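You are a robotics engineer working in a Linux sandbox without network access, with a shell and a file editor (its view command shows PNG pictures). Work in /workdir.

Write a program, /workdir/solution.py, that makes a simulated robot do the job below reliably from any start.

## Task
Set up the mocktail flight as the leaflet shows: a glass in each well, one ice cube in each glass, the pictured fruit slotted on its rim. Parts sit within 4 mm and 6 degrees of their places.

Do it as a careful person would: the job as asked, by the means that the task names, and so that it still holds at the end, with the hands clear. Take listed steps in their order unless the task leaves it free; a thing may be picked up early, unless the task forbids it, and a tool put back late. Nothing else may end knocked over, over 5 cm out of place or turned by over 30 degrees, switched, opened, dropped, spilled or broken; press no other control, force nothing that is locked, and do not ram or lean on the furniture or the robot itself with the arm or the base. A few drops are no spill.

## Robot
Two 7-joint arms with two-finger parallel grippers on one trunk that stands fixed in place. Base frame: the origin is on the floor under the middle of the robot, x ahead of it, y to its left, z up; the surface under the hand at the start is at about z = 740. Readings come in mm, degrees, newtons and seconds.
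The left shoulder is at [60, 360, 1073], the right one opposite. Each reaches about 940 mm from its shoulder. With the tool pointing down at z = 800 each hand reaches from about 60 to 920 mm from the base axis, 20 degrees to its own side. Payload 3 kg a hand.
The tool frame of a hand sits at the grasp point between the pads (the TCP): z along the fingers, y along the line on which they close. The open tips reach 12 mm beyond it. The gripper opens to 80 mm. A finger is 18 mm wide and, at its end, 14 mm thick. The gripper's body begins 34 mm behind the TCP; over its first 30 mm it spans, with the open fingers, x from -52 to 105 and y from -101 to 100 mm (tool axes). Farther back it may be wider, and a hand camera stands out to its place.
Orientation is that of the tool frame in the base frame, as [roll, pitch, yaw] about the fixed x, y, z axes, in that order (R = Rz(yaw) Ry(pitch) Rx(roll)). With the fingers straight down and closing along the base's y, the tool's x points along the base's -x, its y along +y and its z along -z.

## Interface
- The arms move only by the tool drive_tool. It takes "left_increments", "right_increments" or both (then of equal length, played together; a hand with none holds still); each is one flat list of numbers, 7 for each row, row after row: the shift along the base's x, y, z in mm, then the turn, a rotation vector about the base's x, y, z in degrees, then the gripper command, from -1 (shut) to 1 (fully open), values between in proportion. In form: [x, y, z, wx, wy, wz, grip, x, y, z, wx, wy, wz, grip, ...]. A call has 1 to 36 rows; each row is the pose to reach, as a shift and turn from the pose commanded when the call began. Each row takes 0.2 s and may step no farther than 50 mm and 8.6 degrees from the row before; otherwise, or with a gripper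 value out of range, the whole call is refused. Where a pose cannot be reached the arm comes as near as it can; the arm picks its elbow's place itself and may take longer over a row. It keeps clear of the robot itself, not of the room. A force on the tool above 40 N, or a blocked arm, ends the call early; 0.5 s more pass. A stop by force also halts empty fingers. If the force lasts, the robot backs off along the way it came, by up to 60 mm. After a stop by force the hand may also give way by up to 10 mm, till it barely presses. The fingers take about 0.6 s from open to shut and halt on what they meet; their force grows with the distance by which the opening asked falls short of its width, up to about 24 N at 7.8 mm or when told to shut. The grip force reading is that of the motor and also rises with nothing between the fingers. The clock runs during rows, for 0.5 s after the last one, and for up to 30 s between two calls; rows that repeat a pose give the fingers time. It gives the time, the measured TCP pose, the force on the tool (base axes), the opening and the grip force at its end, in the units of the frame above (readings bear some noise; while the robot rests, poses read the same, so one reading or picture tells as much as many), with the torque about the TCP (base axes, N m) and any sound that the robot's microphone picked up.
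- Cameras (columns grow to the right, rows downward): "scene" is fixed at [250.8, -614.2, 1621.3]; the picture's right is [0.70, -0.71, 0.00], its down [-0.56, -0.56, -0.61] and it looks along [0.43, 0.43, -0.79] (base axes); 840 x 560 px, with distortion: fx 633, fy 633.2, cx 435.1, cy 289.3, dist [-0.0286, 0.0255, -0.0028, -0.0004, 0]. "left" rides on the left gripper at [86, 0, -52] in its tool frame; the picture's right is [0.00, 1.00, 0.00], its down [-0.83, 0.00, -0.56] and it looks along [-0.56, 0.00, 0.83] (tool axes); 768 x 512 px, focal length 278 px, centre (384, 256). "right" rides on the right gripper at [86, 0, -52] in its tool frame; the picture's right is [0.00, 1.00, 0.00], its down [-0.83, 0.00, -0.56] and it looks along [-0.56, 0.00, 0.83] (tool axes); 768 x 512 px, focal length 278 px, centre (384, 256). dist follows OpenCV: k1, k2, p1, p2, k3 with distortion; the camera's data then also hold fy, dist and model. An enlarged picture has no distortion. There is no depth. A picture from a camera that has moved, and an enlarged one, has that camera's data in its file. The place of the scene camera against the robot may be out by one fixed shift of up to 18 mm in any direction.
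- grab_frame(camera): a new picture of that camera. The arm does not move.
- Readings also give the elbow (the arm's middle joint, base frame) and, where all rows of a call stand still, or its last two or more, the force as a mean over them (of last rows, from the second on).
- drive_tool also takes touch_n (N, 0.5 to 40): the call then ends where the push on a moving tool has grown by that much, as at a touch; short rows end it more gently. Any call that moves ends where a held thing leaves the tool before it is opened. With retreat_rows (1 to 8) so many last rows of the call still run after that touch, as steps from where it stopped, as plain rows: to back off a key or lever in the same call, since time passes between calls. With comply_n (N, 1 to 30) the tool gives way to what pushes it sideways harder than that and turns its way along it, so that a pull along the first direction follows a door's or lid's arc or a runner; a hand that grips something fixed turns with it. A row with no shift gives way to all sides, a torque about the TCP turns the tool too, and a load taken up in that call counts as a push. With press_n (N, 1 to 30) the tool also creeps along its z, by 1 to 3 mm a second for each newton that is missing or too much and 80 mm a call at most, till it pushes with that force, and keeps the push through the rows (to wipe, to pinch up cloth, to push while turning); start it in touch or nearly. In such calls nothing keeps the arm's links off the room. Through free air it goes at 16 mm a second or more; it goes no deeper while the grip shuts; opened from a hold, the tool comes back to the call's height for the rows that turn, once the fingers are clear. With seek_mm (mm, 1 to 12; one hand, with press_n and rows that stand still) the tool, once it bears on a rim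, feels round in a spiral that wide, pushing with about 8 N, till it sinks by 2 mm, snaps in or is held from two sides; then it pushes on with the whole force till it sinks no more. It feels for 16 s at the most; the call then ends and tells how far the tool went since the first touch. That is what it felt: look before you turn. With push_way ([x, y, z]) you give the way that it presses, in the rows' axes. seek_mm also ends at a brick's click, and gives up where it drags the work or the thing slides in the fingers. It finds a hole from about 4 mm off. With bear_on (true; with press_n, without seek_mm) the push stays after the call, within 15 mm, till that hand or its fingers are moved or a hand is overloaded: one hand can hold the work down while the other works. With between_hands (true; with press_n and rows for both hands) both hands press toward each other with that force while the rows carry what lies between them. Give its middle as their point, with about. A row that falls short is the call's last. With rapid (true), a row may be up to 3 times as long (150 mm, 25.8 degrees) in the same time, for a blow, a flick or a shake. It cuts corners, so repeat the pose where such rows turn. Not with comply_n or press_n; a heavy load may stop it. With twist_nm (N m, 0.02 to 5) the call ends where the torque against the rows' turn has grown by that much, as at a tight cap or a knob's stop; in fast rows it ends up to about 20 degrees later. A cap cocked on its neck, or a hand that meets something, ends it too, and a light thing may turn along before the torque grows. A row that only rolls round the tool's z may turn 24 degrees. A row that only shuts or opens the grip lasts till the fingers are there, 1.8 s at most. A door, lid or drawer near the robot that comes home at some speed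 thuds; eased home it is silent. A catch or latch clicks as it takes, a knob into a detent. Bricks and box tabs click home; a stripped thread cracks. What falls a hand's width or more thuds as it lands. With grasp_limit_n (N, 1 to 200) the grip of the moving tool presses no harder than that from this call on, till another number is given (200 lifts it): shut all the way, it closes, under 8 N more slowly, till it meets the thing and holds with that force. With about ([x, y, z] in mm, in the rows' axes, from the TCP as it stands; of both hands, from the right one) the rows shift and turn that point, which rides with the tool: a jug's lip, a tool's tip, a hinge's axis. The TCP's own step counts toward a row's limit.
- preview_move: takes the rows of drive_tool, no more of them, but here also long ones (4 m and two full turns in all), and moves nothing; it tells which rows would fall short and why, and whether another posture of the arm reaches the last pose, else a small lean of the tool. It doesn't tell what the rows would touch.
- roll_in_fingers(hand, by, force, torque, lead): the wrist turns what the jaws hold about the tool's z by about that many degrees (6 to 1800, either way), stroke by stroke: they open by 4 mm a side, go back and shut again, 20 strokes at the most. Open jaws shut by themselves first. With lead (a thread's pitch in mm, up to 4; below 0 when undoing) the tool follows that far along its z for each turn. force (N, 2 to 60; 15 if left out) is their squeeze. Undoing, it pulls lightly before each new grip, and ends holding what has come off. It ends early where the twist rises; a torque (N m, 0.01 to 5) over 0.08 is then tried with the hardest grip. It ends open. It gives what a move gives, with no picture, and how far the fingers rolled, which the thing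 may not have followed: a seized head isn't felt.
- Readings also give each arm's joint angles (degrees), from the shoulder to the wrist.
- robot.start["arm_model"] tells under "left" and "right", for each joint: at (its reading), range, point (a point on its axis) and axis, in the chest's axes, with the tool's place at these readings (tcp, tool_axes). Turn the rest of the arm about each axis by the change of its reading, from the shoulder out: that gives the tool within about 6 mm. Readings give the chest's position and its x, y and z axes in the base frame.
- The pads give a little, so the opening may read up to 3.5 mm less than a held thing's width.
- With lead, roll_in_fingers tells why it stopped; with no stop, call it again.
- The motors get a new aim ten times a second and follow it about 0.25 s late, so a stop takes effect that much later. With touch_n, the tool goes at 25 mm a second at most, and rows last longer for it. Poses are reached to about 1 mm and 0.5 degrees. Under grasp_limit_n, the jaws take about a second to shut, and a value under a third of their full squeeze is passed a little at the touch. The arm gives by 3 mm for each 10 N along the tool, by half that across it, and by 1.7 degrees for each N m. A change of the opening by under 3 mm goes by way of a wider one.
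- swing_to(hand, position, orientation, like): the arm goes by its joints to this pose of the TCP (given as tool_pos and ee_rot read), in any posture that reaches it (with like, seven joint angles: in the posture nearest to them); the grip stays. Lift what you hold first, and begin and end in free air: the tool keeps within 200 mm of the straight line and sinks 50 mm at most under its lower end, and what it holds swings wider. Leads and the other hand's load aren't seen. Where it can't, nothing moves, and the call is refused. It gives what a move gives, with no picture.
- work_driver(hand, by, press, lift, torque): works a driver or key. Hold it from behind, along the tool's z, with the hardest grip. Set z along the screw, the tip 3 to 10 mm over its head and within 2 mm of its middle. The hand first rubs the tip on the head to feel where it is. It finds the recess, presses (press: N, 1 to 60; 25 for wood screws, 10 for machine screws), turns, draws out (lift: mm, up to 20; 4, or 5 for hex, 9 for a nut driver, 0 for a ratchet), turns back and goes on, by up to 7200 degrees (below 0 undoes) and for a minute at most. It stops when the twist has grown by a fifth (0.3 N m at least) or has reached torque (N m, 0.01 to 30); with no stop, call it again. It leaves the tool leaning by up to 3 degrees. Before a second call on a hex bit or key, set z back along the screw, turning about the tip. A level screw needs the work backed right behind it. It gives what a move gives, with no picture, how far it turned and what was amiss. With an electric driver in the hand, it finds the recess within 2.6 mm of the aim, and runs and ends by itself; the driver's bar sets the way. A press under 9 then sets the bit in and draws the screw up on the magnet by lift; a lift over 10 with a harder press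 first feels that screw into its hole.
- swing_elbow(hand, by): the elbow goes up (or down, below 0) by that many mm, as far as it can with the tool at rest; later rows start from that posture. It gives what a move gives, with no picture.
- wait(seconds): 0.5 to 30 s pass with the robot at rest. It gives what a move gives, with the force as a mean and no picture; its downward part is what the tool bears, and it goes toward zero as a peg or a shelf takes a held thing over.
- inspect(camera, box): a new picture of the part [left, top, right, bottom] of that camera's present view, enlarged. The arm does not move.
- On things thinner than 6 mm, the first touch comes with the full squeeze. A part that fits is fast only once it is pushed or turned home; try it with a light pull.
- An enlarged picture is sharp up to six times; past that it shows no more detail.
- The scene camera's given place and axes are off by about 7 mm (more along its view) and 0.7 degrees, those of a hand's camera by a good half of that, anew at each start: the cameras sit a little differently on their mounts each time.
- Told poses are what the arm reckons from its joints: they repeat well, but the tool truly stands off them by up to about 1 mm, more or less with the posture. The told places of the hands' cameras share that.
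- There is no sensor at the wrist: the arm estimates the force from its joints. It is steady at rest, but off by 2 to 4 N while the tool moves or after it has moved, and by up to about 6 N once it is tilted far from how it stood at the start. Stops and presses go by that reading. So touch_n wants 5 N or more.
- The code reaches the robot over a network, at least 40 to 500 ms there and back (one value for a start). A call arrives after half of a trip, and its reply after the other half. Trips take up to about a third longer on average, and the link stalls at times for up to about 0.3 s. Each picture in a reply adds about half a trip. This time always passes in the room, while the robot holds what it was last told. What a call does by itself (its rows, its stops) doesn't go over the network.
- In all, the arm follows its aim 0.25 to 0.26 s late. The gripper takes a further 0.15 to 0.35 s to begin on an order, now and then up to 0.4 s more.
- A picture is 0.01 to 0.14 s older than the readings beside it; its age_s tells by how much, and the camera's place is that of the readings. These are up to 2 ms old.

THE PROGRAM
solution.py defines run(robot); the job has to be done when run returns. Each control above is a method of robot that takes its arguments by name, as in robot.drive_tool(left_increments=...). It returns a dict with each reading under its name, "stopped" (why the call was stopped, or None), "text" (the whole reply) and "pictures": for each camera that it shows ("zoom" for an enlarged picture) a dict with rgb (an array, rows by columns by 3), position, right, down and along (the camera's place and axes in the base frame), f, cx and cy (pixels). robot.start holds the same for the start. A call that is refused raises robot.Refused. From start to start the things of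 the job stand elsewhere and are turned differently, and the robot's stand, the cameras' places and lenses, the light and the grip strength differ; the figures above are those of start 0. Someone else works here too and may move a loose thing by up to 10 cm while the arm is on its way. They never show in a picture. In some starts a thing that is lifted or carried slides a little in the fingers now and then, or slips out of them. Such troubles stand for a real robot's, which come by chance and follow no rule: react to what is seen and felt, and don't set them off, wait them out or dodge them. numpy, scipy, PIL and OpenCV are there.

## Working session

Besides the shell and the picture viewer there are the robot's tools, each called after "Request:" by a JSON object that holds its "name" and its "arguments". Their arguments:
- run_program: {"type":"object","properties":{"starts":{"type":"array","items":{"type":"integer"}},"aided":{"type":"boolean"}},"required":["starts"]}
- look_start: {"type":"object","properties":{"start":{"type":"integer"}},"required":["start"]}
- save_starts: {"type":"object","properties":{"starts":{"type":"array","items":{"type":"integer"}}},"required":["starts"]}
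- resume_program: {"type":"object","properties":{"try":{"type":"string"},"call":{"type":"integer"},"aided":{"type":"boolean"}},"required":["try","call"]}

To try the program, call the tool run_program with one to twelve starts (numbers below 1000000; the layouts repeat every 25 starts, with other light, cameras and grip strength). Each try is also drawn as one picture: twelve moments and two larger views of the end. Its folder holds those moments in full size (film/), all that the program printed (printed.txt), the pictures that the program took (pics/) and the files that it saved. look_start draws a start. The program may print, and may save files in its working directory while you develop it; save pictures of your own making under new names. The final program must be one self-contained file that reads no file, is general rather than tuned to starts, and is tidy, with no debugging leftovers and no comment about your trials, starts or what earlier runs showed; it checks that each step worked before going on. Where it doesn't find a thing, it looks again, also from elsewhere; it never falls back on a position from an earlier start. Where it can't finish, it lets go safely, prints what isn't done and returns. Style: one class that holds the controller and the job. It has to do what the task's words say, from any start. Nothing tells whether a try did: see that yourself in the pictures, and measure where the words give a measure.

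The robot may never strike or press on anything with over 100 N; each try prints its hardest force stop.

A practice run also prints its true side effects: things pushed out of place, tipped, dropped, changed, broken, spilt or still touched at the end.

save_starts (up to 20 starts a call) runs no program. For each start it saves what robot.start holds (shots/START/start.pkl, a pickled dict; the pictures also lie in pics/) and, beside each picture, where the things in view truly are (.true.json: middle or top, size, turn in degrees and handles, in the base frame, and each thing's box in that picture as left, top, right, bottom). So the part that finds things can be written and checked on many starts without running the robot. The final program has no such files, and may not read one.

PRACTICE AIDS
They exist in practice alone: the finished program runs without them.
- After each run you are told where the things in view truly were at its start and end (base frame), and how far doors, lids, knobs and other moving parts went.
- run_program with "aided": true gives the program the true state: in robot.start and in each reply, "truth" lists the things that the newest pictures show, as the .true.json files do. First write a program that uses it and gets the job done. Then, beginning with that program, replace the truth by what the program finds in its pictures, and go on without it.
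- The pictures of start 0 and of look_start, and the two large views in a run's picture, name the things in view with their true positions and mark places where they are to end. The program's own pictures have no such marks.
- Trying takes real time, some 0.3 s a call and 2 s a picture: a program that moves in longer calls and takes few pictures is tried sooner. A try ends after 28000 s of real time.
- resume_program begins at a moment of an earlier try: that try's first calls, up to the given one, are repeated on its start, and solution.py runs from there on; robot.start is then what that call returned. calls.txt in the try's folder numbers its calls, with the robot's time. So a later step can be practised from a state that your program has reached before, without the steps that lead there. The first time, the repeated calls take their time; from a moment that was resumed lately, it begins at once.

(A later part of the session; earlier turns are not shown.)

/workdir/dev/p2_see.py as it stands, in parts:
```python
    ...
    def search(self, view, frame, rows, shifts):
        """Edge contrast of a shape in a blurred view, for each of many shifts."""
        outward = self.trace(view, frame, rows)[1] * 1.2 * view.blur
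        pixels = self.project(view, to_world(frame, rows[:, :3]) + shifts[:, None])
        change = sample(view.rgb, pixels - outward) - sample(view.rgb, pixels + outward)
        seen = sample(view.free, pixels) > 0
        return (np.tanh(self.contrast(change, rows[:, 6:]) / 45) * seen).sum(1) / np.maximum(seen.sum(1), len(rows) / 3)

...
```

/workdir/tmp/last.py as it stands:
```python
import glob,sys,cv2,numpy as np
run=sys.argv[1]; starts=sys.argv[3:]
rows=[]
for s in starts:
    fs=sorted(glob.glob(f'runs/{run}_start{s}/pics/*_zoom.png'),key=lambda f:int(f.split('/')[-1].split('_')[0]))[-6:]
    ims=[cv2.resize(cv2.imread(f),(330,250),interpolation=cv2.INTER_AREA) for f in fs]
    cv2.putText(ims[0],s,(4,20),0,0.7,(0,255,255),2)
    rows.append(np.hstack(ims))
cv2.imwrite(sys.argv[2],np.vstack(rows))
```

Request:
{"name": "run_program", "arguments": {"starts": [186,187,188,189,190,191,192,193,194,195,196,197], "aided": false}}

```text
start 186: the program ran to its end; ended at 1663 s after 847 calls; force stops 0; side effects: none; picture: runs/041_start186/film.png
truly, at the start (base frame, mm): flight board middle [840.0, -9.0, 750.0], turned -82.0 degrees; tasting glass middle [556.0, 66.0, 777.0], turned 40.0 degrees; small ice cube middle [813.0, -369.0, 750.0], turned -104.0 degrees; lime wheel middle [640.0, -155.0, 785.0], turned -81.0 degrees; tasting glass middle [605.0, -42.0, 777.0], turned -166.0 degrees; small ice cube middle [528.0, -506.0, 750.0], turned -20.0 degrees; watermelon wedge middle [569.0, -167.0, 782.0], turned -81.0 degrees; tasting glass middle [667.0, 231.0, 777.0], turned -72.0 degrees; small ice cube middle [602.0, -413.0, 754.0], turned -100.0 degrees; lemon wheel middle [668.0, -323.0, 785.0], turned -81.0 degrees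; tasting glass middle [579.0, 273.0, 777.0], turned 119.0 degrees; small ice cube middle [650.0, -452.0, 754.0], turned -72.0 degrees; kiwi slice middle [583.0, -251.0, 785.0], turned -81.0 degrees; tasting glass middle [669.0, 105.0, 777.0], turned -111.0 degrees; small ice cube middle [694.0, -595.0, 750.0], turned 159.0 degrees; orange wheel middle [597.0, -335.0, 785.0], turned -81.0 degrees
truly, at the end (base frame, mm): flight board middle [840.0, -9.0, 750.0], turned -82.0 degrees; tasting glass middle [883.0, -175.0, 789.0], turned 13.0 degrees; lime wheel middle [836.0, 150.0, 824.0], turned -82.0 degrees; tasting glass middle [869.0, -87.0, 789.0], turned -157.0 degrees; small ice cube middle [882.0, -175.0, 773.0], turned -172.0 degrees; watermelon wedge middle [848.0, 64.0, 821.0], turned -81.0 degrees; tasting glass middle [894.0, -262.0, 789.0], turned -121.0 degrees; small ice cube middle [894.0, -261.0, 773.0], turned 8.0 degrees; lemon wheel middle [863.0, -24.0, 824.0], turned -83.0 degrees; tasting glass middle [844.0, 88.0, 789.0], turned 81.0 degrees; kiwi slice middle [873.0, -111.0, 824.0], turned 100.0 degrees; tasting glass middle [832.0, 174.0, 789.0], turned 176.0 degrees; orange wheel middle [888.0, -199.0, 824.0], turned -82.0 degrees; tasting glass middle [858.0, 0.0, 789.0], turned 27.0 degrees; pineapple wedge middle [898.0, -286.0, 821.0], turned -80.0 degrees; ice plate middle [650.0, -455.0, 746.0], turned 0.0 degrees
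glass for well 6: the glass slipped out of the fingers
cube for well 1: the cube is not where it was
cube for well 2: the cube slipped out of the fingers
kiwi for well 4: the kiwi slipped out of the fingers
The flight is set up.

start 187: the program ran to its end; ended at 890 s after 469 calls; force stops 0; side effects: none; picture: runs/041_start187/film.png
truly, at the start (base frame, mm): flight board middle [846.0, 17.0, 750.0], turned -86.0 degrees; tasting glass middle [689.0, 202.0, 777.0], turned -121.0 degrees; small ice cube middle [546.0, -254.0, 750.0], turned 178.0 degrees; lime wheel middle [684.0, -189.0, 785.0], turned -87.0 degrees; tasting glass middle [561.0, 293.0, 777.0], turned -179.0 degrees; small ice cube middle [895.0, -421.0, 750.0], turned -20.0 degrees; watermelon wedge middle [612.0, -192.0, 782.0], turned -87.0 degrees; tasting glass middle [669.0, 37.0, 777.0], turned -4.0 degrees; small ice cube middle [841.0, -464.0, 750.0], turned 177.0 degrees; lemon wheel middle [692.0, -359.0, 785.0], turned -87.0 degrees; tasting glass middle [643.0, -84.0, 777.0], turned 49.0 degrees; small ice cube middle [635.0, -675.0, 750.0], turned -156.0 degrees; kiwi slice middle [616.0, -277.0, 785.0], turned -87.0 degrees; tasting glass middle [616.0, 114.0, 777.0], turned -92.0 degrees; small ice cube middle [786.0, -590.0, 750.0], turned 119.0 degrees; orange wheel middle [620.0, -362.0, 785.0], turned -87.0 degrees
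truly, at the end (base frame, mm): flight board middle [846.0, 17.0, 750.0], turned -86.0 degrees; tasting glass middle [858.0, 114.0, 789.0], turned -121.0 degrees; lime wheel middle [855.0, 178.0, 824.0], turned -85.0 degrees; tasting glass middle [870.0, -63.0, 789.0], turned 163.0 degrees; small ice cube middle [876.0, -148.0, 773.0], turned 4.0 degrees; watermelon wedge middle [860.0, 90.0, 821.0], turned -86.0 degrees; tasting glass middle [864.0, 25.0, 789.0], turned 8.0 degrees; lemon wheel middle [867.0, 1.0, 824.0], turned -87.0 degrees; tasting glass middle [876.0, -149.0, 789.0], turned 36.0 degrees; tasting glass middle [882.0, -238.0, 789.0], turned -122.0 degrees; small ice cube middle [883.0, -237.0, 773.0], turned -175.0 degrees; orange wheel middle [880.0, -173.0, 824.0], turned -86.0 degrees; tasting glass middle [852.0, 201.0, 789.0], turned 44.0 degrees; pineapple wedge middle [884.0, -262.0, 821.0], turned -86.0 degrees; ice plate middle [650.0, -505.0, 746.0], turned 0.0 degrees; garnish holder middle [652.0, -276.0, 764.0], turned -87.0 degrees
The flight is set up.

start 188: the program ran to its end; ended at 873 s after 504 calls; force stops 0; side effects: none; picture: runs/041_start188/film.png
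truly, at the start (base frame, mm): flight board middle [869.0, -9.0, 750.0], turned -89.0 degrees; tasting glass middle [742.0, 25.0, 777.0], turned 30.0 degrees; small ice cube middle [563.0, -2.0, 750.0], turned 172.0 degrees; lime wheel middle [690.0, -96.0, 785.0], turned -84.0 degrees; tasting glass middle [590.0, 156.0, 777.0], turned 50.0 degrees; small ice cube middle [883.0, -380.0, 750.0], turned 10.0 degrees; watermelon wedge middle [619.0, -104.0, 782.0], turned -84.0 degrees; tasting glass middle [735.0, 242.0, 777.0], turned -94.0 degrees; small ice cube middle [824.0, -382.0, 750.0], turned -122.0 degrees; lemon wheel middle [708.0, -265.0, 785.0], turned -84.0 degrees; tasting glass middle [613.0, 341.0, 777.0], turned 66.0 degrees; small ice cube middle [556.0, -201.0, 750.0], turned 87.0 degrees; kiwi slice middle [627.0, -188.0, 785.0], turned -84.0 degrees; tasting glass middle [854.0, 364.0, 777.0], turned 112.0 degrees; small ice cube middle [712.0, -364.0, 754.0], turned -110.0 degrees; orange wheel middle [636.0, -273.0, 785.0], turned -84.0 degrees
truly, at the end (base frame, mm): flight board middle [851.0, -10.0, 750.0], turned -91.0 degrees; tasting glass middle [864.0, -267.0, 789.0], turned 8.0 degrees; lime wheel middle [876.0, 150.0, 824.0], turned -91.0 degrees; tasting glass middle [865.0, -180.0, 789.0], turned 20.0 degrees; small ice cube middle [866.0, -180.0, 773.0], turned -1.0 degrees; watermelon wedge middle [871.0, 61.0, 821.0], turned -92.0 degrees; tasting glass middle [870.0, -3.0, 789.0], turned -119.0 degrees; lemon wheel middle [870.0, -27.0, 824.0], turned -91.0 degrees; tasting glass middle [868.0, -91.0, 789.0], turned 6.0 degrees; kiwi slice middle [868.0, -115.0, 824.0], turned -90.0 degrees; tasting glass middle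 [871.0, 85.0, 789.0], turned 100.0 degrees; small ice cube middle [863.0, -265.0, 773.0], turned -92.0 degrees; orange wheel middle [866.0, -204.0, 824.0], turned -91.0 degrees; tasting glass middle [875.0, 174.0, 789.0], turned 179.0 degrees; pineapple wedge middle [863.0, -291.0, 821.0], turned -91.0 degrees; ice plate middle [654.0, -396.0, 746.0], turned -2.0 degrees
The flight is set up.

start 189: the program ran to its end; ended at 1602 s after 743 calls; force stops 0; side effects: none; picture: runs/041_start189/film.png
truly, at the start (base frame, mm): flight board middle [833.0, -67.0, 750.0], turned -90.0 degrees; tasting glass middle [570.0, -27.0, 777.0], turned 110.0 degrees; small ice cube middle [705.0, -514.0, 754.0], turned 60.0 degrees; lime wheel middle [685.0, -177.0, 785.0], turned -92.0 degrees; tasting glass middle [662.0, 201.0, 777.0], turned 104.0 degrees; small ice cube middle [902.0, -493.0, 750.0], turned -134.0 degrees; watermelon wedge middle [613.0, -175.0, 782.0], turned -92.0 degrees; tasting glass middle [683.0, 79.0, 777.0], turned -179.0 degrees; small ice cube middle [529.0, -324.0, 750.0], turned -144.0 degrees; lemon wheel middle [679.0, -347.0, 785.0], turned -92.0 degrees; tasting glass middle [693.0, -55.0, 777.0], turned 57.0 degrees; small ice cube middle [526.0, -539.0, 750.0], turned -172.0 degrees; kiwi slice middle [610.0, -260.0, 785.0], turned -92.0 degrees; tasting glass middle [782.0, 294.0, 777.0], turned 129.0 degrees; small ice cube middle [844.0, -462.0, 750.0], turned -3.0 degrees; orange wheel middle [607.0, -344.0, 785.0], turned -92.0 degrees
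truly, at the end (base frame, mm): flight board middle [833.0, -67.0, 750.0], turned -90.0 degrees; tasting glass middle [852.0, -150.0, 789.0], turned 93.0 degrees; small ice cube middle [852.0, -150.0, 773.0], turned -90.0 degrees; tasting glass middle [853.0, -324.0, 789.0], turned 62.0 degrees; tasting glass middle [853.0, -235.0, 789.0], turned 157.0 degrees; small ice cube middle [853.0, -235.0, 773.0], turned 0.0 degrees; kiwi slice middle [853.0, -174.0, 824.0], turned -89.0 degrees; tasting glass middle [850.0, 29.0, 789.0], turned 117.0 degrees; orange wheel middle [855.0, -259.0, 824.0], turned -90.0 degrees; tasting glass middle [851.0, 116.0, 789.0], turned -27.0 degrees; small ice cube middle [852.0, -324.0, 773.0], turned 90.0 degrees; pineapple wedge middle [854.0, -348.0, 821.0], turned -90.0 degrees; ice plate middle [650.0, -502.0, 746.0], turned 6.0 degrees; garnish holder middle [646.0, -261.0, 764.0], turned -92.0 degrees
glass for well 1: the glass is not where it was
pineapple for well 6: it did not stay in its place
pineapple for well 6: the board is not where it was
pineapple for well 6: it did not stay in its place
pineapple for well 6: it did not stay in its place
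Not done: pineapple for well 6.

start 190: the program ran to its end; ended at 1244 s after 699 calls; force stops 0; side effects: none; picture: runs/041_start190/film.png
truly, at the start (base frame, mm): flight board middle [863.0, 29.0, 750.0], turned -88.0 degrees; tasting glass middle [635.0, 260.0, 777.0], turned 133.0 degrees; small ice cube middle [839.0, -393.0, 750.0], turned 163.0 degrees; lime wheel middle [702.0, -123.0, 785.0], turned -98.0 degrees; tasting glass middle [715.0, 106.0, 777.0], turned -21.0 degrees; small ice cube middle [769.0, -612.0, 750.0], turned 45.0 degrees; watermelon wedge middle [631.0, -113.0, 782.0], turned -98.0 degrees; tasting glass middle [738.0, 305.0, 777.0], turned 5.0 degrees; small ice cube middle [934.0, -369.0, 750.0], turned -92.0 degrees; lemon wheel middle [679.0, -291.0, 785.0], turned -98.0 degrees; tasting glass middle [725.0, 226.0, 777.0], turned -139.0 degrees; small ice cube middle [732.0, -477.0, 754.0], turned 143.0 degrees; kiwi slice middle [619.0, -197.0, 785.0], turned -98.0 degrees; tasting glass middle [704.0, 15.0, 777.0], turned 8.0 degrees; small ice cube middle [781.0, -332.0, 750.0], turned 20.0 degrees; orange wheel middle [608.0, -282.0, 785.0], turned -98.0 degrees
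truly, at the end (base frame, mm): flight board middle [850.0, 28.0, 750.0], turned -89.0 degrees; tasting glass middle [869.0, -52.0, 789.0], turned 106.0 degrees; lime wheel middle [869.0, 187.0, 824.0], turned -89.0 degrees; tasting glass middle [870.0, -140.0, 789.0], turned -43.0 degrees; watermelon wedge middle [868.0, 100.0, 821.0], turned -90.0 degrees; tasting glass middle [868.0, 123.0, 789.0], turned -48.0 degrees; small ice cube middle [872.0, -229.0, 773.0], turned -89.0 degrees; lemon wheel middle [870.0, 12.0, 824.0], turned -89.0 degrees; tasting glass middle [867.0, 211.0, 789.0], turned -139.0 degrees; small ice cube middle [867.0, -142.0, 773.0], turned -180.0 degrees; kiwi slice middle [870.0, -76.0, 824.0], turned -89.0 degrees; tasting glass middle [871.0, -229.0, 789.0], turned -17.0 degrees; orange wheel middle [871.0, -164.0, 824.0], turned -89.0 degrees; tasting glass middle [869.0, 36.0, 789.0], turned -176.0 degrees; pineapple wedge middle [872.0, -253.0, 821.0], turned -89.0 degrees; ice plate middle [700.0, -455.0, 746.0], turned 0.0 degrees
cube for well 2: the cube slipped out of the fingers
cube for well 5: the cube slipped out of the fingers
The flight is set up.

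start 191: the program ran to its end; ended at 1088 s after 519 calls; force stops 0; side effects: none; picture: runs/041_start191/film.png
truly, at the start (base frame, mm): flight board middle [842.0, 47.0, 750.0], turned -82.0 degrees; tasting glass middle [571.0, 502.0, 777.0], turned 122.0 degrees; small ice cube middle [543.0, -270.0, 750.0], turned 162.0 degrees; lime wheel middle [671.0, -105.0, 785.0], turned -90.0 degrees; tasting glass middle [677.0, 109.0, 777.0], turned -133.0 degrees; small ice cube middle [781.0, -365.0, 750.0], turned 123.0 degrees; watermelon wedge middle [599.0, -105.0, 782.0], turned -90.0 degrees; tasting glass middle [590.0, 268.0, 777.0], turned -27.0 degrees; small ice cube middle [891.0, -393.0, 750.0], turned 177.0 degrees; lemon wheel middle [671.0, -275.0, 785.0], turned -90.0 degrees; tasting glass middle [577.0, 102.0, 777.0], turned -8.0 degrees; small ice cube middle [683.0, -445.0, 754.0], turned -70.0 degrees; kiwi slice middle [599.0, -190.0, 785.0], turned -90.0 degrees; tasting glass middle [804.0, 459.0, 777.0], turned 125.0 degrees; small ice cube middle [559.0, -539.0, 750.0], turned -105.0 degrees; orange wheel middle [599.0, -275.0, 785.0], turned -90.0 degrees
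truly, at the end (base frame, mm): flight board middle [842.0, 47.0, 750.0], turned -82.0 degrees; tasting glass middle [834.0, 230.0, 789.0], turned 74.0 degrees; lime wheel middle [839.0, 207.0, 824.0], turned -82.0 degrees; tasting glass middle [884.0, -118.0, 789.0], turned -133.0 degrees; watermelon wedge middle [850.0, 122.0, 821.0], turned -81.0 degrees; tasting glass middle [872.0, -31.0, 789.0], turned -39.0 degrees; lemon wheel middle [861.0, 33.0, 824.0], turned -82.0 degrees; tasting glass middle [897.0, -205.0, 789.0], turned -18.0 degrees; small ice cube middle [897.0, -205.0, 773.0], turned 10.0 degrees; kiwi slice middle [876.0, -55.0, 824.0], turned -81.0 degrees; tasting glass middle [858.0, 56.0, 789.0], turned 107.0 degrees; small ice cube middle [885.0, -119.0, 773.0], turned -82.0 degrees; orange wheel middle [889.0, -141.0, 824.0], turned -82.0 degrees; tasting glass middle [847.0, 145.0, 789.0], turned 163.0 degrees; pineapple wedge middle [900.0, -229.0, 821.0], turned -82.0 degrees; ice plate middle [637.0, -404.0, 746.0], turned -2.0 degrees
The flight is set up.

start 192: the program ran to its end; ended at 1310 s after 705 calls; force stops 0; side effects: none; picture: runs/041_start192/film.png
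truly, at the start (base frame, mm): flight board middle [860.0, -14.0, 750.0], turned 94.0 degrees; tasting glass middle [622.0, 185.0, 777.0], turned 75.0 degrees; small ice cube middle [814.0, -634.0, 750.0], turned -17.0 degrees; lime wheel middle [703.0, -211.0, 785.0], turned -86.0 degrees; tasting glass middle [605.0, 23.0, 777.0], turned 62.0 degrees; small ice cube middle [831.0, -383.0, 750.0], turned 85.0 degrees; watermelon wedge middle [631.0, -216.0, 782.0], turned -86.0 degrees; tasting glass middle [551.0, 284.0, 777.0], turned 174.0 degrees; small ice cube middle [624.0, -467.0, 754.0], turned 163.0 degrees; lemon wheel middle [716.0, -380.0, 785.0], turned -86.0 degrees; tasting glass middle [726.0, 77.0, 777.0], turned 156.0 degrees; small ice cube middle [874.0, -450.0, 750.0], turned 74.0 degrees; kiwi slice middle [638.0, -301.0, 785.0], turned -86.0 degrees; tasting glass middle [541.0, -211.0, 777.0], turned -10.0 degrees; small ice cube middle [780.0, -546.0, 750.0], turned 170.0 degrees; orange wheel middle [644.0, -386.0, 785.0], turned -86.0 degrees
truly, at the end (base frame, mm): flight board middle [860.0, -14.0, 750.0], turned 94.0 degrees; tasting glass middle [847.0, -111.0, 789.0], turned 44.0 degrees; small ice cube middle [827.0, 154.0, 773.0], turned 5.0 degrees; lime wheel middle [852.0, -173.0, 824.0], turned -86.0 degrees; tasting glass middle [853.0, -197.0, 789.0], turned 41.0 degrees; small ice cube middle [834.0, 66.0, 773.0], turned 94.0 degrees; watermelon wedge middle [845.0, -87.0, 821.0], turned -86.0 degrees; tasting glass middle [833.0, 66.0, 789.0], turned 126.0 degrees; small ice cube middle [854.0, -198.0, 773.0], turned -173.0 degrees; lemon wheel middle [841.0, 1.0, 824.0], turned -86.0 degrees; tasting glass middle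 [841.0, -23.0, 789.0], turned 156.0 degrees; small ice cube middle [841.0, -23.0, 773.0], turned 95.0 degrees; kiwi slice middle [832.0, 90.0, 824.0], turned -86.0 degrees; tasting glass middle [827.0, 153.0, 789.0], turned 28.0 degrees; small ice cube middle [821.0, 242.0, 773.0], turned -176.0 degrees; orange wheel middle [826.0, 177.0, 824.0], turned -87.0 degrees
cube for well 6: the cube slipped out of the fingers
kiwi for well 4: the right hand did not get there (stopped in row 3 (right hand): the held thing left the tool; the commanded pose is now the measured one)
The flight is set up.

start 193: the program ran to its end; ended at 893 s after 468 calls; force stops 0; side effects: none; picture: runs/041_start193/film.png
truly, at the start (base frame, mm): flight board middle [838.0, -102.0, 750.0], turned -93.0 degrees; tasting glass middle [584.0, 239.0, 777.0], turned -164.0 degrees; small ice cube middle [811.0, -515.0, 750.0], turned -136.0 degrees; lime wheel middle [671.0, -206.0, 785.0], turned -90.0 degrees; tasting glass middle [707.0, 167.0, 777.0], turned -33.0 degrees; small ice cube middle [551.0, -137.0, 750.0], turned -137.0 degrees; watermelon wedge middle [599.0, -205.0, 782.0], turned -90.0 degrees; tasting glass middle [644.0, 15.0, 777.0], turned -75.0 degrees; small ice cube middle [526.0, -417.0, 750.0], turned 113.0 degrees; lemon wheel middle [671.0, -376.0, 785.0], turned -90.0 degrees; tasting glass middle [660.0, -85.0, 777.0], turned -46.0 degrees; small ice cube middle [728.0, -629.0, 750.0], turned -36.0 degrees; kiwi slice middle [599.0, -290.0, 785.0], turned -90.0 degrees; tasting glass middle [540.0, 34.0, 777.0], turned 110.0 degrees; small ice cube middle [624.0, -548.0, 754.0], turned 132.0 degrees; orange wheel middle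 [599.0, -375.0, 785.0], turned -90.0 degrees
truly, at the end (base frame, mm): flight board middle [838.0, -102.0, 750.0], turned -93.0 degrees; tasting glass middle [861.0, -8.0, 789.0], turned -162.0 degrees; lime wheel middle [864.0, 55.0, 824.0], turned -92.0 degrees; tasting glass middle [847.0, -272.0, 789.0], turned -63.0 degrees; small ice cube middle [864.0, 80.0, 773.0], turned -93.0 degrees; watermelon wedge middle [861.0, -32.0, 821.0], turned -93.0 degrees; tasting glass middle [856.0, -96.0, 789.0], turned -82.0 degrees; lemon wheel middle [856.0, -120.0, 824.0], turned -90.0 degrees; tasting glass middle [844.0, -361.0, 789.0], turned -70.0 degrees; tasting glass middle [852.0, -185.0, 789.0], turned 86.0 degrees; small ice cube middle [848.0, -272.0, 773.0], turned 177.0 degrees; orange wheel middle [849.0, -296.0, 824.0], turned -93.0 degrees; tasting glass middle [864.0, 79.0, 789.0], turned 167.0 degrees; small ice cube middle [844.0, -361.0, 773.0], turned -4.0 degrees; pineapple wedge middle [843.0, -384.0, 821.0], turned -93.0 degrees; ice plate middle [650.0, -505.0, 746.0], turned 0.0 degrees
glass for well 6: the glass is not where it was
The flight is set up.

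start 194: the program ran to its end; ended at 1087 s after 632 calls; force stops 0; side effects: none; picture: runs/041_start194/film.png
truly, at the start (base frame, mm): flight board middle [890.0, 106.0, 750.0], turned -93.0 degrees; tasting glass middle [766.0, 256.0, 777.0], turned 95.0 degrees; small ice cube middle [901.0, -339.0, 750.0], turned 93.0 degrees; lime wheel middle [770.0, -21.0, 785.0], turned -97.0 degrees; tasting glass middle [722.0, 385.0, 777.0], turned -26.0 degrees; small ice cube middle [875.0, -405.0, 750.0], turned -118.0 degrees; watermelon wedge middle [699.0, -11.0, 782.0], turned -97.0 degrees; tasting glass middle [640.0, 471.0, 777.0], turned -175.0 degrees; small ice cube middle [611.0, -170.0, 750.0], turned 165.0 degrees; lemon wheel middle [748.0, -189.0, 785.0], turned -97.0 degrees; tasting glass middle [677.0, 119.0, 777.0], turned -44.0 degrees; small ice cube middle [742.0, -432.0, 750.0], turned -45.0 degrees; kiwi slice middle [687.0, -96.0, 785.0], turned -97.0 degrees; tasting glass middle [676.0, 258.0, 777.0], turned 132.0 degrees; small ice cube middle [591.0, -246.0, 750.0], turned 57.0 degrees; orange wheel middle [676.0, -180.0, 785.0], turned -97.0 degrees
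truly, at the end (base frame, mm): flight board middle [841.0, 108.0, 750.0], turned -91.0 degrees; tasting glass middle [858.0, -63.0, 789.0], turned 101.0 degrees; lime wheel middle [863.0, 267.0, 824.0], turned -91.0 degrees; tasting glass middle [861.0, 203.0, 789.0], turned -39.0 degrees; watermelon wedge middle [861.0, 179.0, 821.0], turned -90.0 degrees; tasting glass middle [858.0, 27.0, 789.0], turned 131.0 degrees; lemon wheel middle [861.0, 91.0, 824.0], turned -91.0 degrees; tasting glass middle [857.0, -150.0, 789.0], turned -68.0 degrees; small ice cube middle [857.0, -150.0, 773.0], turned 0.0 degrees; kiwi slice middle [858.0, 3.0, 824.0], turned -91.0 degrees; tasting glass middle [859.0, 115.0, 789.0], turned 126.0 degrees; orange wheel middle [860.0, -87.0, 824.0], turned -90.0 degrees; tasting glass middle [861.0, 291.0, 789.0], turned -167.0 degrees; small ice cube middle [859.0, -62.0, 773.0], turned -1.0 degrees; pineapple wedge middle [856.0, -174.0, 821.0], turned -91.0 degrees; ice plate middle [693.0, -348.0, 746.0], turned 0.0 degrees
The flight is set up.

start 195: the program ran to its end; ended at 1145 s after 625 calls; force stops 0; side effects: none; picture: runs/041_start195/film.png
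truly, at the start (base frame, mm): flight board middle [831.0, 12.0, 750.0], turned -91.0 degrees; tasting glass middle [704.0, 9.0, 777.0], turned -67.0 degrees; small ice cube middle [932.0, -366.0, 750.0], turned -173.0 degrees; lime wheel middle [670.0, -156.0, 785.0], turned -92.0 degrees; tasting glass middle [577.0, 44.0, 777.0], turned -129.0 degrees; small ice cube middle [670.0, -590.0, 750.0], turned 11.0 degrees; watermelon wedge middle [598.0, -153.0, 782.0], turned -92.0 degrees; tasting glass middle [668.0, 169.0, 777.0], turned -134.0 degrees; small ice cube middle [754.0, -345.0, 750.0], turned 44.0 degrees; lemon wheel middle [663.0, -326.0, 785.0], turned -92.0 degrees; tasting glass middle [810.0, 417.0, 777.0], turned -40.0 degrees; small ice cube middle [788.0, -448.0, 750.0], turned 94.0 degrees; kiwi slice middle [595.0, -238.0, 785.0], turned -92.0 degrees; tasting glass middle [623.0, 296.0, 777.0], turned 50.0 degrees; small ice cube middle [625.0, -642.0, 750.0], turned 167.0 degrees; orange wheel middle [592.0, -323.0, 785.0], turned -92.0 degrees
truly, at the end (base frame, mm): flight board middle [831.0, 12.0, 750.0], turned -91.0 degrees; tasting glass middle [846.0, -158.0, 789.0], turned -86.0 degrees; small ice cube middle [848.0, -160.0, 773.0], turned 179.0 degrees; lime wheel middle [855.0, 171.0, 824.0], turned -92.0 degrees; tasting glass middle [842.0, -245.0, 789.0], turned -155.0 degrees; watermelon wedge middle [852.0, 84.0, 821.0], turned -91.0 degrees; tasting glass middle [846.0, -70.0, 789.0], turned -149.0 degrees; lemon wheel middle [849.0, -4.0, 824.0], turned -92.0 degrees; tasting glass middle [849.0, 20.0, 789.0], turned -58.0 degrees; kiwi slice middle [846.0, -94.0, 824.0], turned -91.0 degrees; tasting glass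 middle [852.0, 107.0, 789.0], turned 44.0 degrees; orange wheel middle [847.0, -182.0, 824.0], turned -91.0 degrees; tasting glass middle [854.0, 195.0, 789.0], turned -1.0 degrees; small ice cube middle [842.0, -245.0, 773.0], turned 178.0 degrees; pineapple wedge middle [841.0, -269.0, 821.0], turned -91.0 degrees; ice plate middle [650.0, -455.0, 746.0], turned 0.0 degrees
cube for well 2: the cube slipped out of the fingers
The flight is set up.

start 196: the program ran to its end; ended at 1937 s after 994 calls; force stops 0; side effects: none; picture: runs/041_start196/film.png
truly, at the start (base frame, mm): flight board middle [866.0, 85.0, 750.0], turned 91.0 degrees; tasting glass middle [656.0, 122.0, 777.0], turned 144.0 degrees; small ice cube middle [615.0, -355.0, 754.0], turned -102.0 degrees; lime wheel middle [663.0, -18.0, 785.0], turned -98.0 degrees; tasting glass middle [630.0, 374.0, 777.0], turned -167.0 degrees; small ice cube middle [720.0, -295.0, 754.0], turned 90.0 degrees; watermelon wedge middle [592.0, -8.0, 782.0], turned -98.0 degrees; tasting glass middle [612.0, 232.0, 777.0], turned -106.0 degrees; small ice cube middle [710.0, -527.0, 750.0], turned 19.0 degrees; lemon wheel middle [639.0, -187.0, 785.0], turned -98.0 degrees; tasting glass middle [734.0, 7.0, 777.0], turned 3.0 degrees; small ice cube middle [526.0, -272.0, 750.0], turned 129.0 degrees; kiwi slice middle [580.0, -92.0, 785.0], turned -98.0 degrees; tasting glass middle [734.0, 534.0, 777.0], turned -83.0 degrees; small ice cube middle [793.0, -420.0, 750.0], turned 39.0 degrees; orange wheel middle [568.0, -177.0, 785.0], turned -98.0 degrees
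truly, at the end (base frame, mm): flight board middle [866.0, 85.0, 750.0], turned 91.0 degrees; tasting glass middle [849.0, -98.0, 789.0], turned 126.0 degrees; lime wheel middle [850.0, -74.0, 824.0], turned -88.0 degrees; tasting glass middle [847.0, 79.0, 789.0], turned 166.0 degrees; watermelon wedge middle [848.0, 14.0, 821.0], turned -89.0 degrees; tasting glass middle [848.0, -10.0, 789.0], turned -88.0 degrees; lemon wheel middle [847.0, 103.0, 824.0], turned -88.0 degrees; tasting glass middle [846.0, 165.0, 789.0], turned -1.0 degrees; small ice cube middle [842.0, 342.0, 773.0], turned 91.0 degrees; kiwi slice middle [846.0, 189.0, 824.0], turned -91.0 degrees; tasting glass middle [842.0, 342.0, 789.0], turned -101.0 degrees; orange wheel middle [845.0, 278.0, 824.0], turned -89.0 degrees; tasting glass middle [843.0, 254.0, 789.0], turned -170.0 degrees; small ice cube middle [844.0, 254.0, 773.0], turned 91.0 degrees; pineapple wedge middle [842.0, 366.0, 821.0], turned -89.0 degrees; ice plate middle [662.0, -333.0, 746.0], turned 3.0 degrees
kiwi for well 4: it did not stay in its place
kiwi for well 4: the kiwi slipped out of the fingers
last look at well 4: it did not stay in its place
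last look at well 4: it did not stay in its place
last look at well 4: the kiwi slipped out of the fingers
last look at well 4: the kiwi slipped out of the fingers
last look at well 4: none is to be seen
The flight is set up.

start 197: the program ran to its end; ended at 1404 s after 716 calls; force stops 0; side effects: none; picture: runs/041_start197/film.png
truly, at the start (base frame, mm): flight board middle [862.0, -75.0, 750.0], turned -92.0 degrees; tasting glass middle [622.0, 407.0, 777.0], turned -60.0 degrees; small ice cube middle [733.0, -298.0, 750.0], turned -85.0 degrees; lime wheel middle [671.0, -205.0, 785.0], turned -90.0 degrees; tasting glass middle [743.0, 362.0, 777.0], turned 44.0 degrees; small ice cube middle [739.0, -169.0, 750.0], turned -161.0 degrees; watermelon wedge middle [599.0, -205.0, 782.0], turned -90.0 degrees; tasting glass middle [656.0, -85.0, 777.0], turned 165.0 degrees; small ice cube middle [544.0, -372.0, 750.0], turned -76.0 degrees; lemon wheel middle [671.0, -375.0, 785.0], turned -90.0 degrees; tasting glass middle [531.0, 303.0, 777.0], turned 108.0 degrees; small ice cube middle [762.0, -407.0, 750.0], turned 99.0 degrees; kiwi slice middle [599.0, -290.0, 785.0], turned -90.0 degrees; tasting glass middle [682.0, 106.0, 777.0], turned -19.0 degrees; small ice cube middle [851.0, -492.0, 750.0], turned 76.0 degrees; orange wheel middle [599.0, -375.0, 785.0], turned -90.0 degrees
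truly, at the end (base frame, mm): flight board middle [843.0, -76.0, 750.0], turned -93.0 degrees; tasting glass middle [869.0, 106.0, 789.0], turned -118.0 degrees; lime wheel middle [869.0, 82.0, 824.0], turned -91.0 degrees; tasting glass middle [866.0, 19.0, 789.0], turned 32.0 degrees; watermelon wedge middle [866.0, -6.0, 821.0], turned -93.0 degrees; tasting glass middle [857.0, -158.0, 789.0], turned 153.0 degrees; lemon wheel middle [863.0, -93.0, 824.0], turned -91.0 degrees; tasting glass middle [862.0, -69.0, 789.0], turned 94.0 degrees; small ice cube middle [857.0, -246.0, 773.0], turned 86.0 degrees; kiwi slice middle [856.0, -182.0, 824.0], turned -92.0 degrees; tasting glass middle [855.0, -246.0, 789.0], turned -58.0 degrees; orange wheel middle [853.0, -270.0, 824.0], turned -92.0 degrees; tasting glass middle [850.0, -334.0, 789.0], turned -45.0 degrees; small ice cube middle [850.0, -334.0, 773.0], turned 179.0 degrees; pineapple wedge middle [849.0, -358.0, 821.0], turned -93.0 degrees; ice plate middle [650.0, -505.0, 746.0], turned 0.0 degrees
glass for well 3: the glass is not where it was
glass for well 1: the glass slipped out of the fingers
lime for well 1: the lime slipped out of the fingers
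The flight is set up.
```

```bash
cd /workdir; python tmp/last.py 041 tmp/a.png 186 187 188 189 190 191; python tmp/last.py 041 tmp/b.png 192 193 194 195 196 197; grep -n "    def " dev/p2_see.py | tr -s ' ' | cut -c1-70 | paste - - ; python - <<'EOF'
import re
s=open('solution.py').read()
def show(n):
    m=re.search(r'\n    def '+n+r'\(.*?(?=\n    def |\n    # ---)',s,re.S); print(m.group(0))
for n in 'locate_at_well check_board place_shown look'.split(): show(n)
EOF
```

```text
3: def make_view(self, hand, picture, tool, width):	17: def remade(self, view):
20: def balanced(self, view):	29: def whitened(view):
38: def hazed(view):	43: def corrected(view, fix):
47: def unmasked(view):	50: def without(self, view, corners):
56: def look(self, hand, at=None, zoom=2.0):	70: def project(view, points):
74: def shown(self, view, points):	77: def colour_at(self, view, points):
81: def plane(xs, ys, z, cell):	85: def mosaic(self, views, z):
98: def warmth(rgb):	104: def finger_blocks(width):
113: def fruit_profile(kind):	123: def corners(self, kind):
133: def silhouette(corners, eye):	141: def averted(rows, eye):
146: def edges_of(self, thing, view):	190: def pad_edges():
199: def trace(self, view, frame, rows):	206: def contrast(change, tints):
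209: def find_edges(self, view, frame, rows, reach):	231: def align(self, scene, start, spread, reach):
235: def gaps(parameters):	252: def blurred(view, blur):
256: def search(self, view, frame, rows, shifts):	264: def fit(self, view, thing, within=0.0, yaws=(0,), spread=(20, 20,
277: def best_shift(self, views, thing, shifts, squash=1.0):	282: def squashed_edges(self, thing, view, squash):
285: def refine(self, views, thing, spread, squash=1.0):	290: def posed(change):
306: def find_rectangle(self, cells, likeness, half, kind):	328: def calibrate_on_pads(self, view):
334: def calibrate_on_board(self, views, pad_views):	340: def board(p):
343: def scene(p):	344: def fixed(view):
356: def best_fit(self, views, thing, **options):	358: def merit(view):
372: def find_board(self, views):	381: def find_furnishings(self, views):
424: def spots(self, view, z, channel, radii, merit_of, least):	438: def distinct(things, gap):
445: def edge_room(self, points):	449: def ground(self, point):
457: def find_glasses(self, views):	459: def rim_merit(inside, rim, outside):
468: def is_icy(self, view, cube):	472: def find_cubes(self, views):
474: def patch_merit(middle, inside, outside):	486: def fruit_likeness(self, view, fruit, shifts):
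503: def colour_match(rgb, colour):	509: def find_fruits(self, views):
530: def unexplained(self, view):	532: def box_round(frame, half, top, x=0.0):
554: def strange_spots(self, views, kind):	568: def fit_stray(self, views, kind, point):
570: def best_of(rots, middle, shifts):	601: def flesh_share(self, views, fruit):
612: def find_stray(self, views, kind, likely=None):	

    def locate_at_well(self, view, place):
        """The part near its place, or None. Its colour tells it from the edges and reflections of the glass."""
        part = self.locate(view, place)
        if part and part.kind in FRUITS:
            peel = self.fruit_likeness(view, part, np.zeros((1, 3)))[0][0]
            across_rim = abs(to_local(part, self.well(place.well))[0]) < 10
            return part if across_rim and part.quality + 0.3 * np.nan_to_num(peel, nan=0.4) > 1.04 else None
        return part if part and (part.kind == "glass" or self.is_icy(view, part)) else None


    def check_board(self, view):
        fits = [self.fit(view, self.board, within, spread=(9, 9, 3, 0.01, 0.01, 2)) for within in (0, 7)]
        board = fits[1] if (fits[1].quality - fits[0].quality) * fits[1].seen > 0.02 else fits[0]
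        if board.quality < 0.45:
            raise RuntimeError("the board is not where it was")
        self.board = board


    def place_shown(self, view, kind, index):
        """The place of a part at a well, going by the board and the glass as the view shows them."""
        self.check_board(view)
        place, glass = self.place_for(kind, index), self.place_for("glass", index)
        if kind != "glass":
            found = self.locate(view, glass)
            if not found:
                self.placed.discard(("glass", index))
                self.astray.add("glass")
                raise RuntimeError("the glass is not to be seen in its well")
            place.pos += found.pos - glass.pos
        return place


    def look(self, hand, at=None, zoom=2.0):
        """A new view from the hand's camera, enlarged round a point if one is given."""
        if at is None:
            picture = self.robot.grab_frame(camera=hand)["pictures"][hand]
        else:
            mount = self.mount[hand]
            ray = to_local(mount, to_local(self.tool(hand), at))
            half = mount.size / 2 / zoom
            middle = np.clip(mount.size / 2 + mount.f * ray[:2] / ray[2], half, mount.size - half)
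            box = [int(v) for v in (*(middle - half), *(middle + half))]
            picture = self.robot.inspect(camera=hand, box=box)["pictures"]["zoom"]
        return self.make_view(hand, picture, self.tool(hand), self.state[hand + "_grip_width"])

    @staticmethod
```

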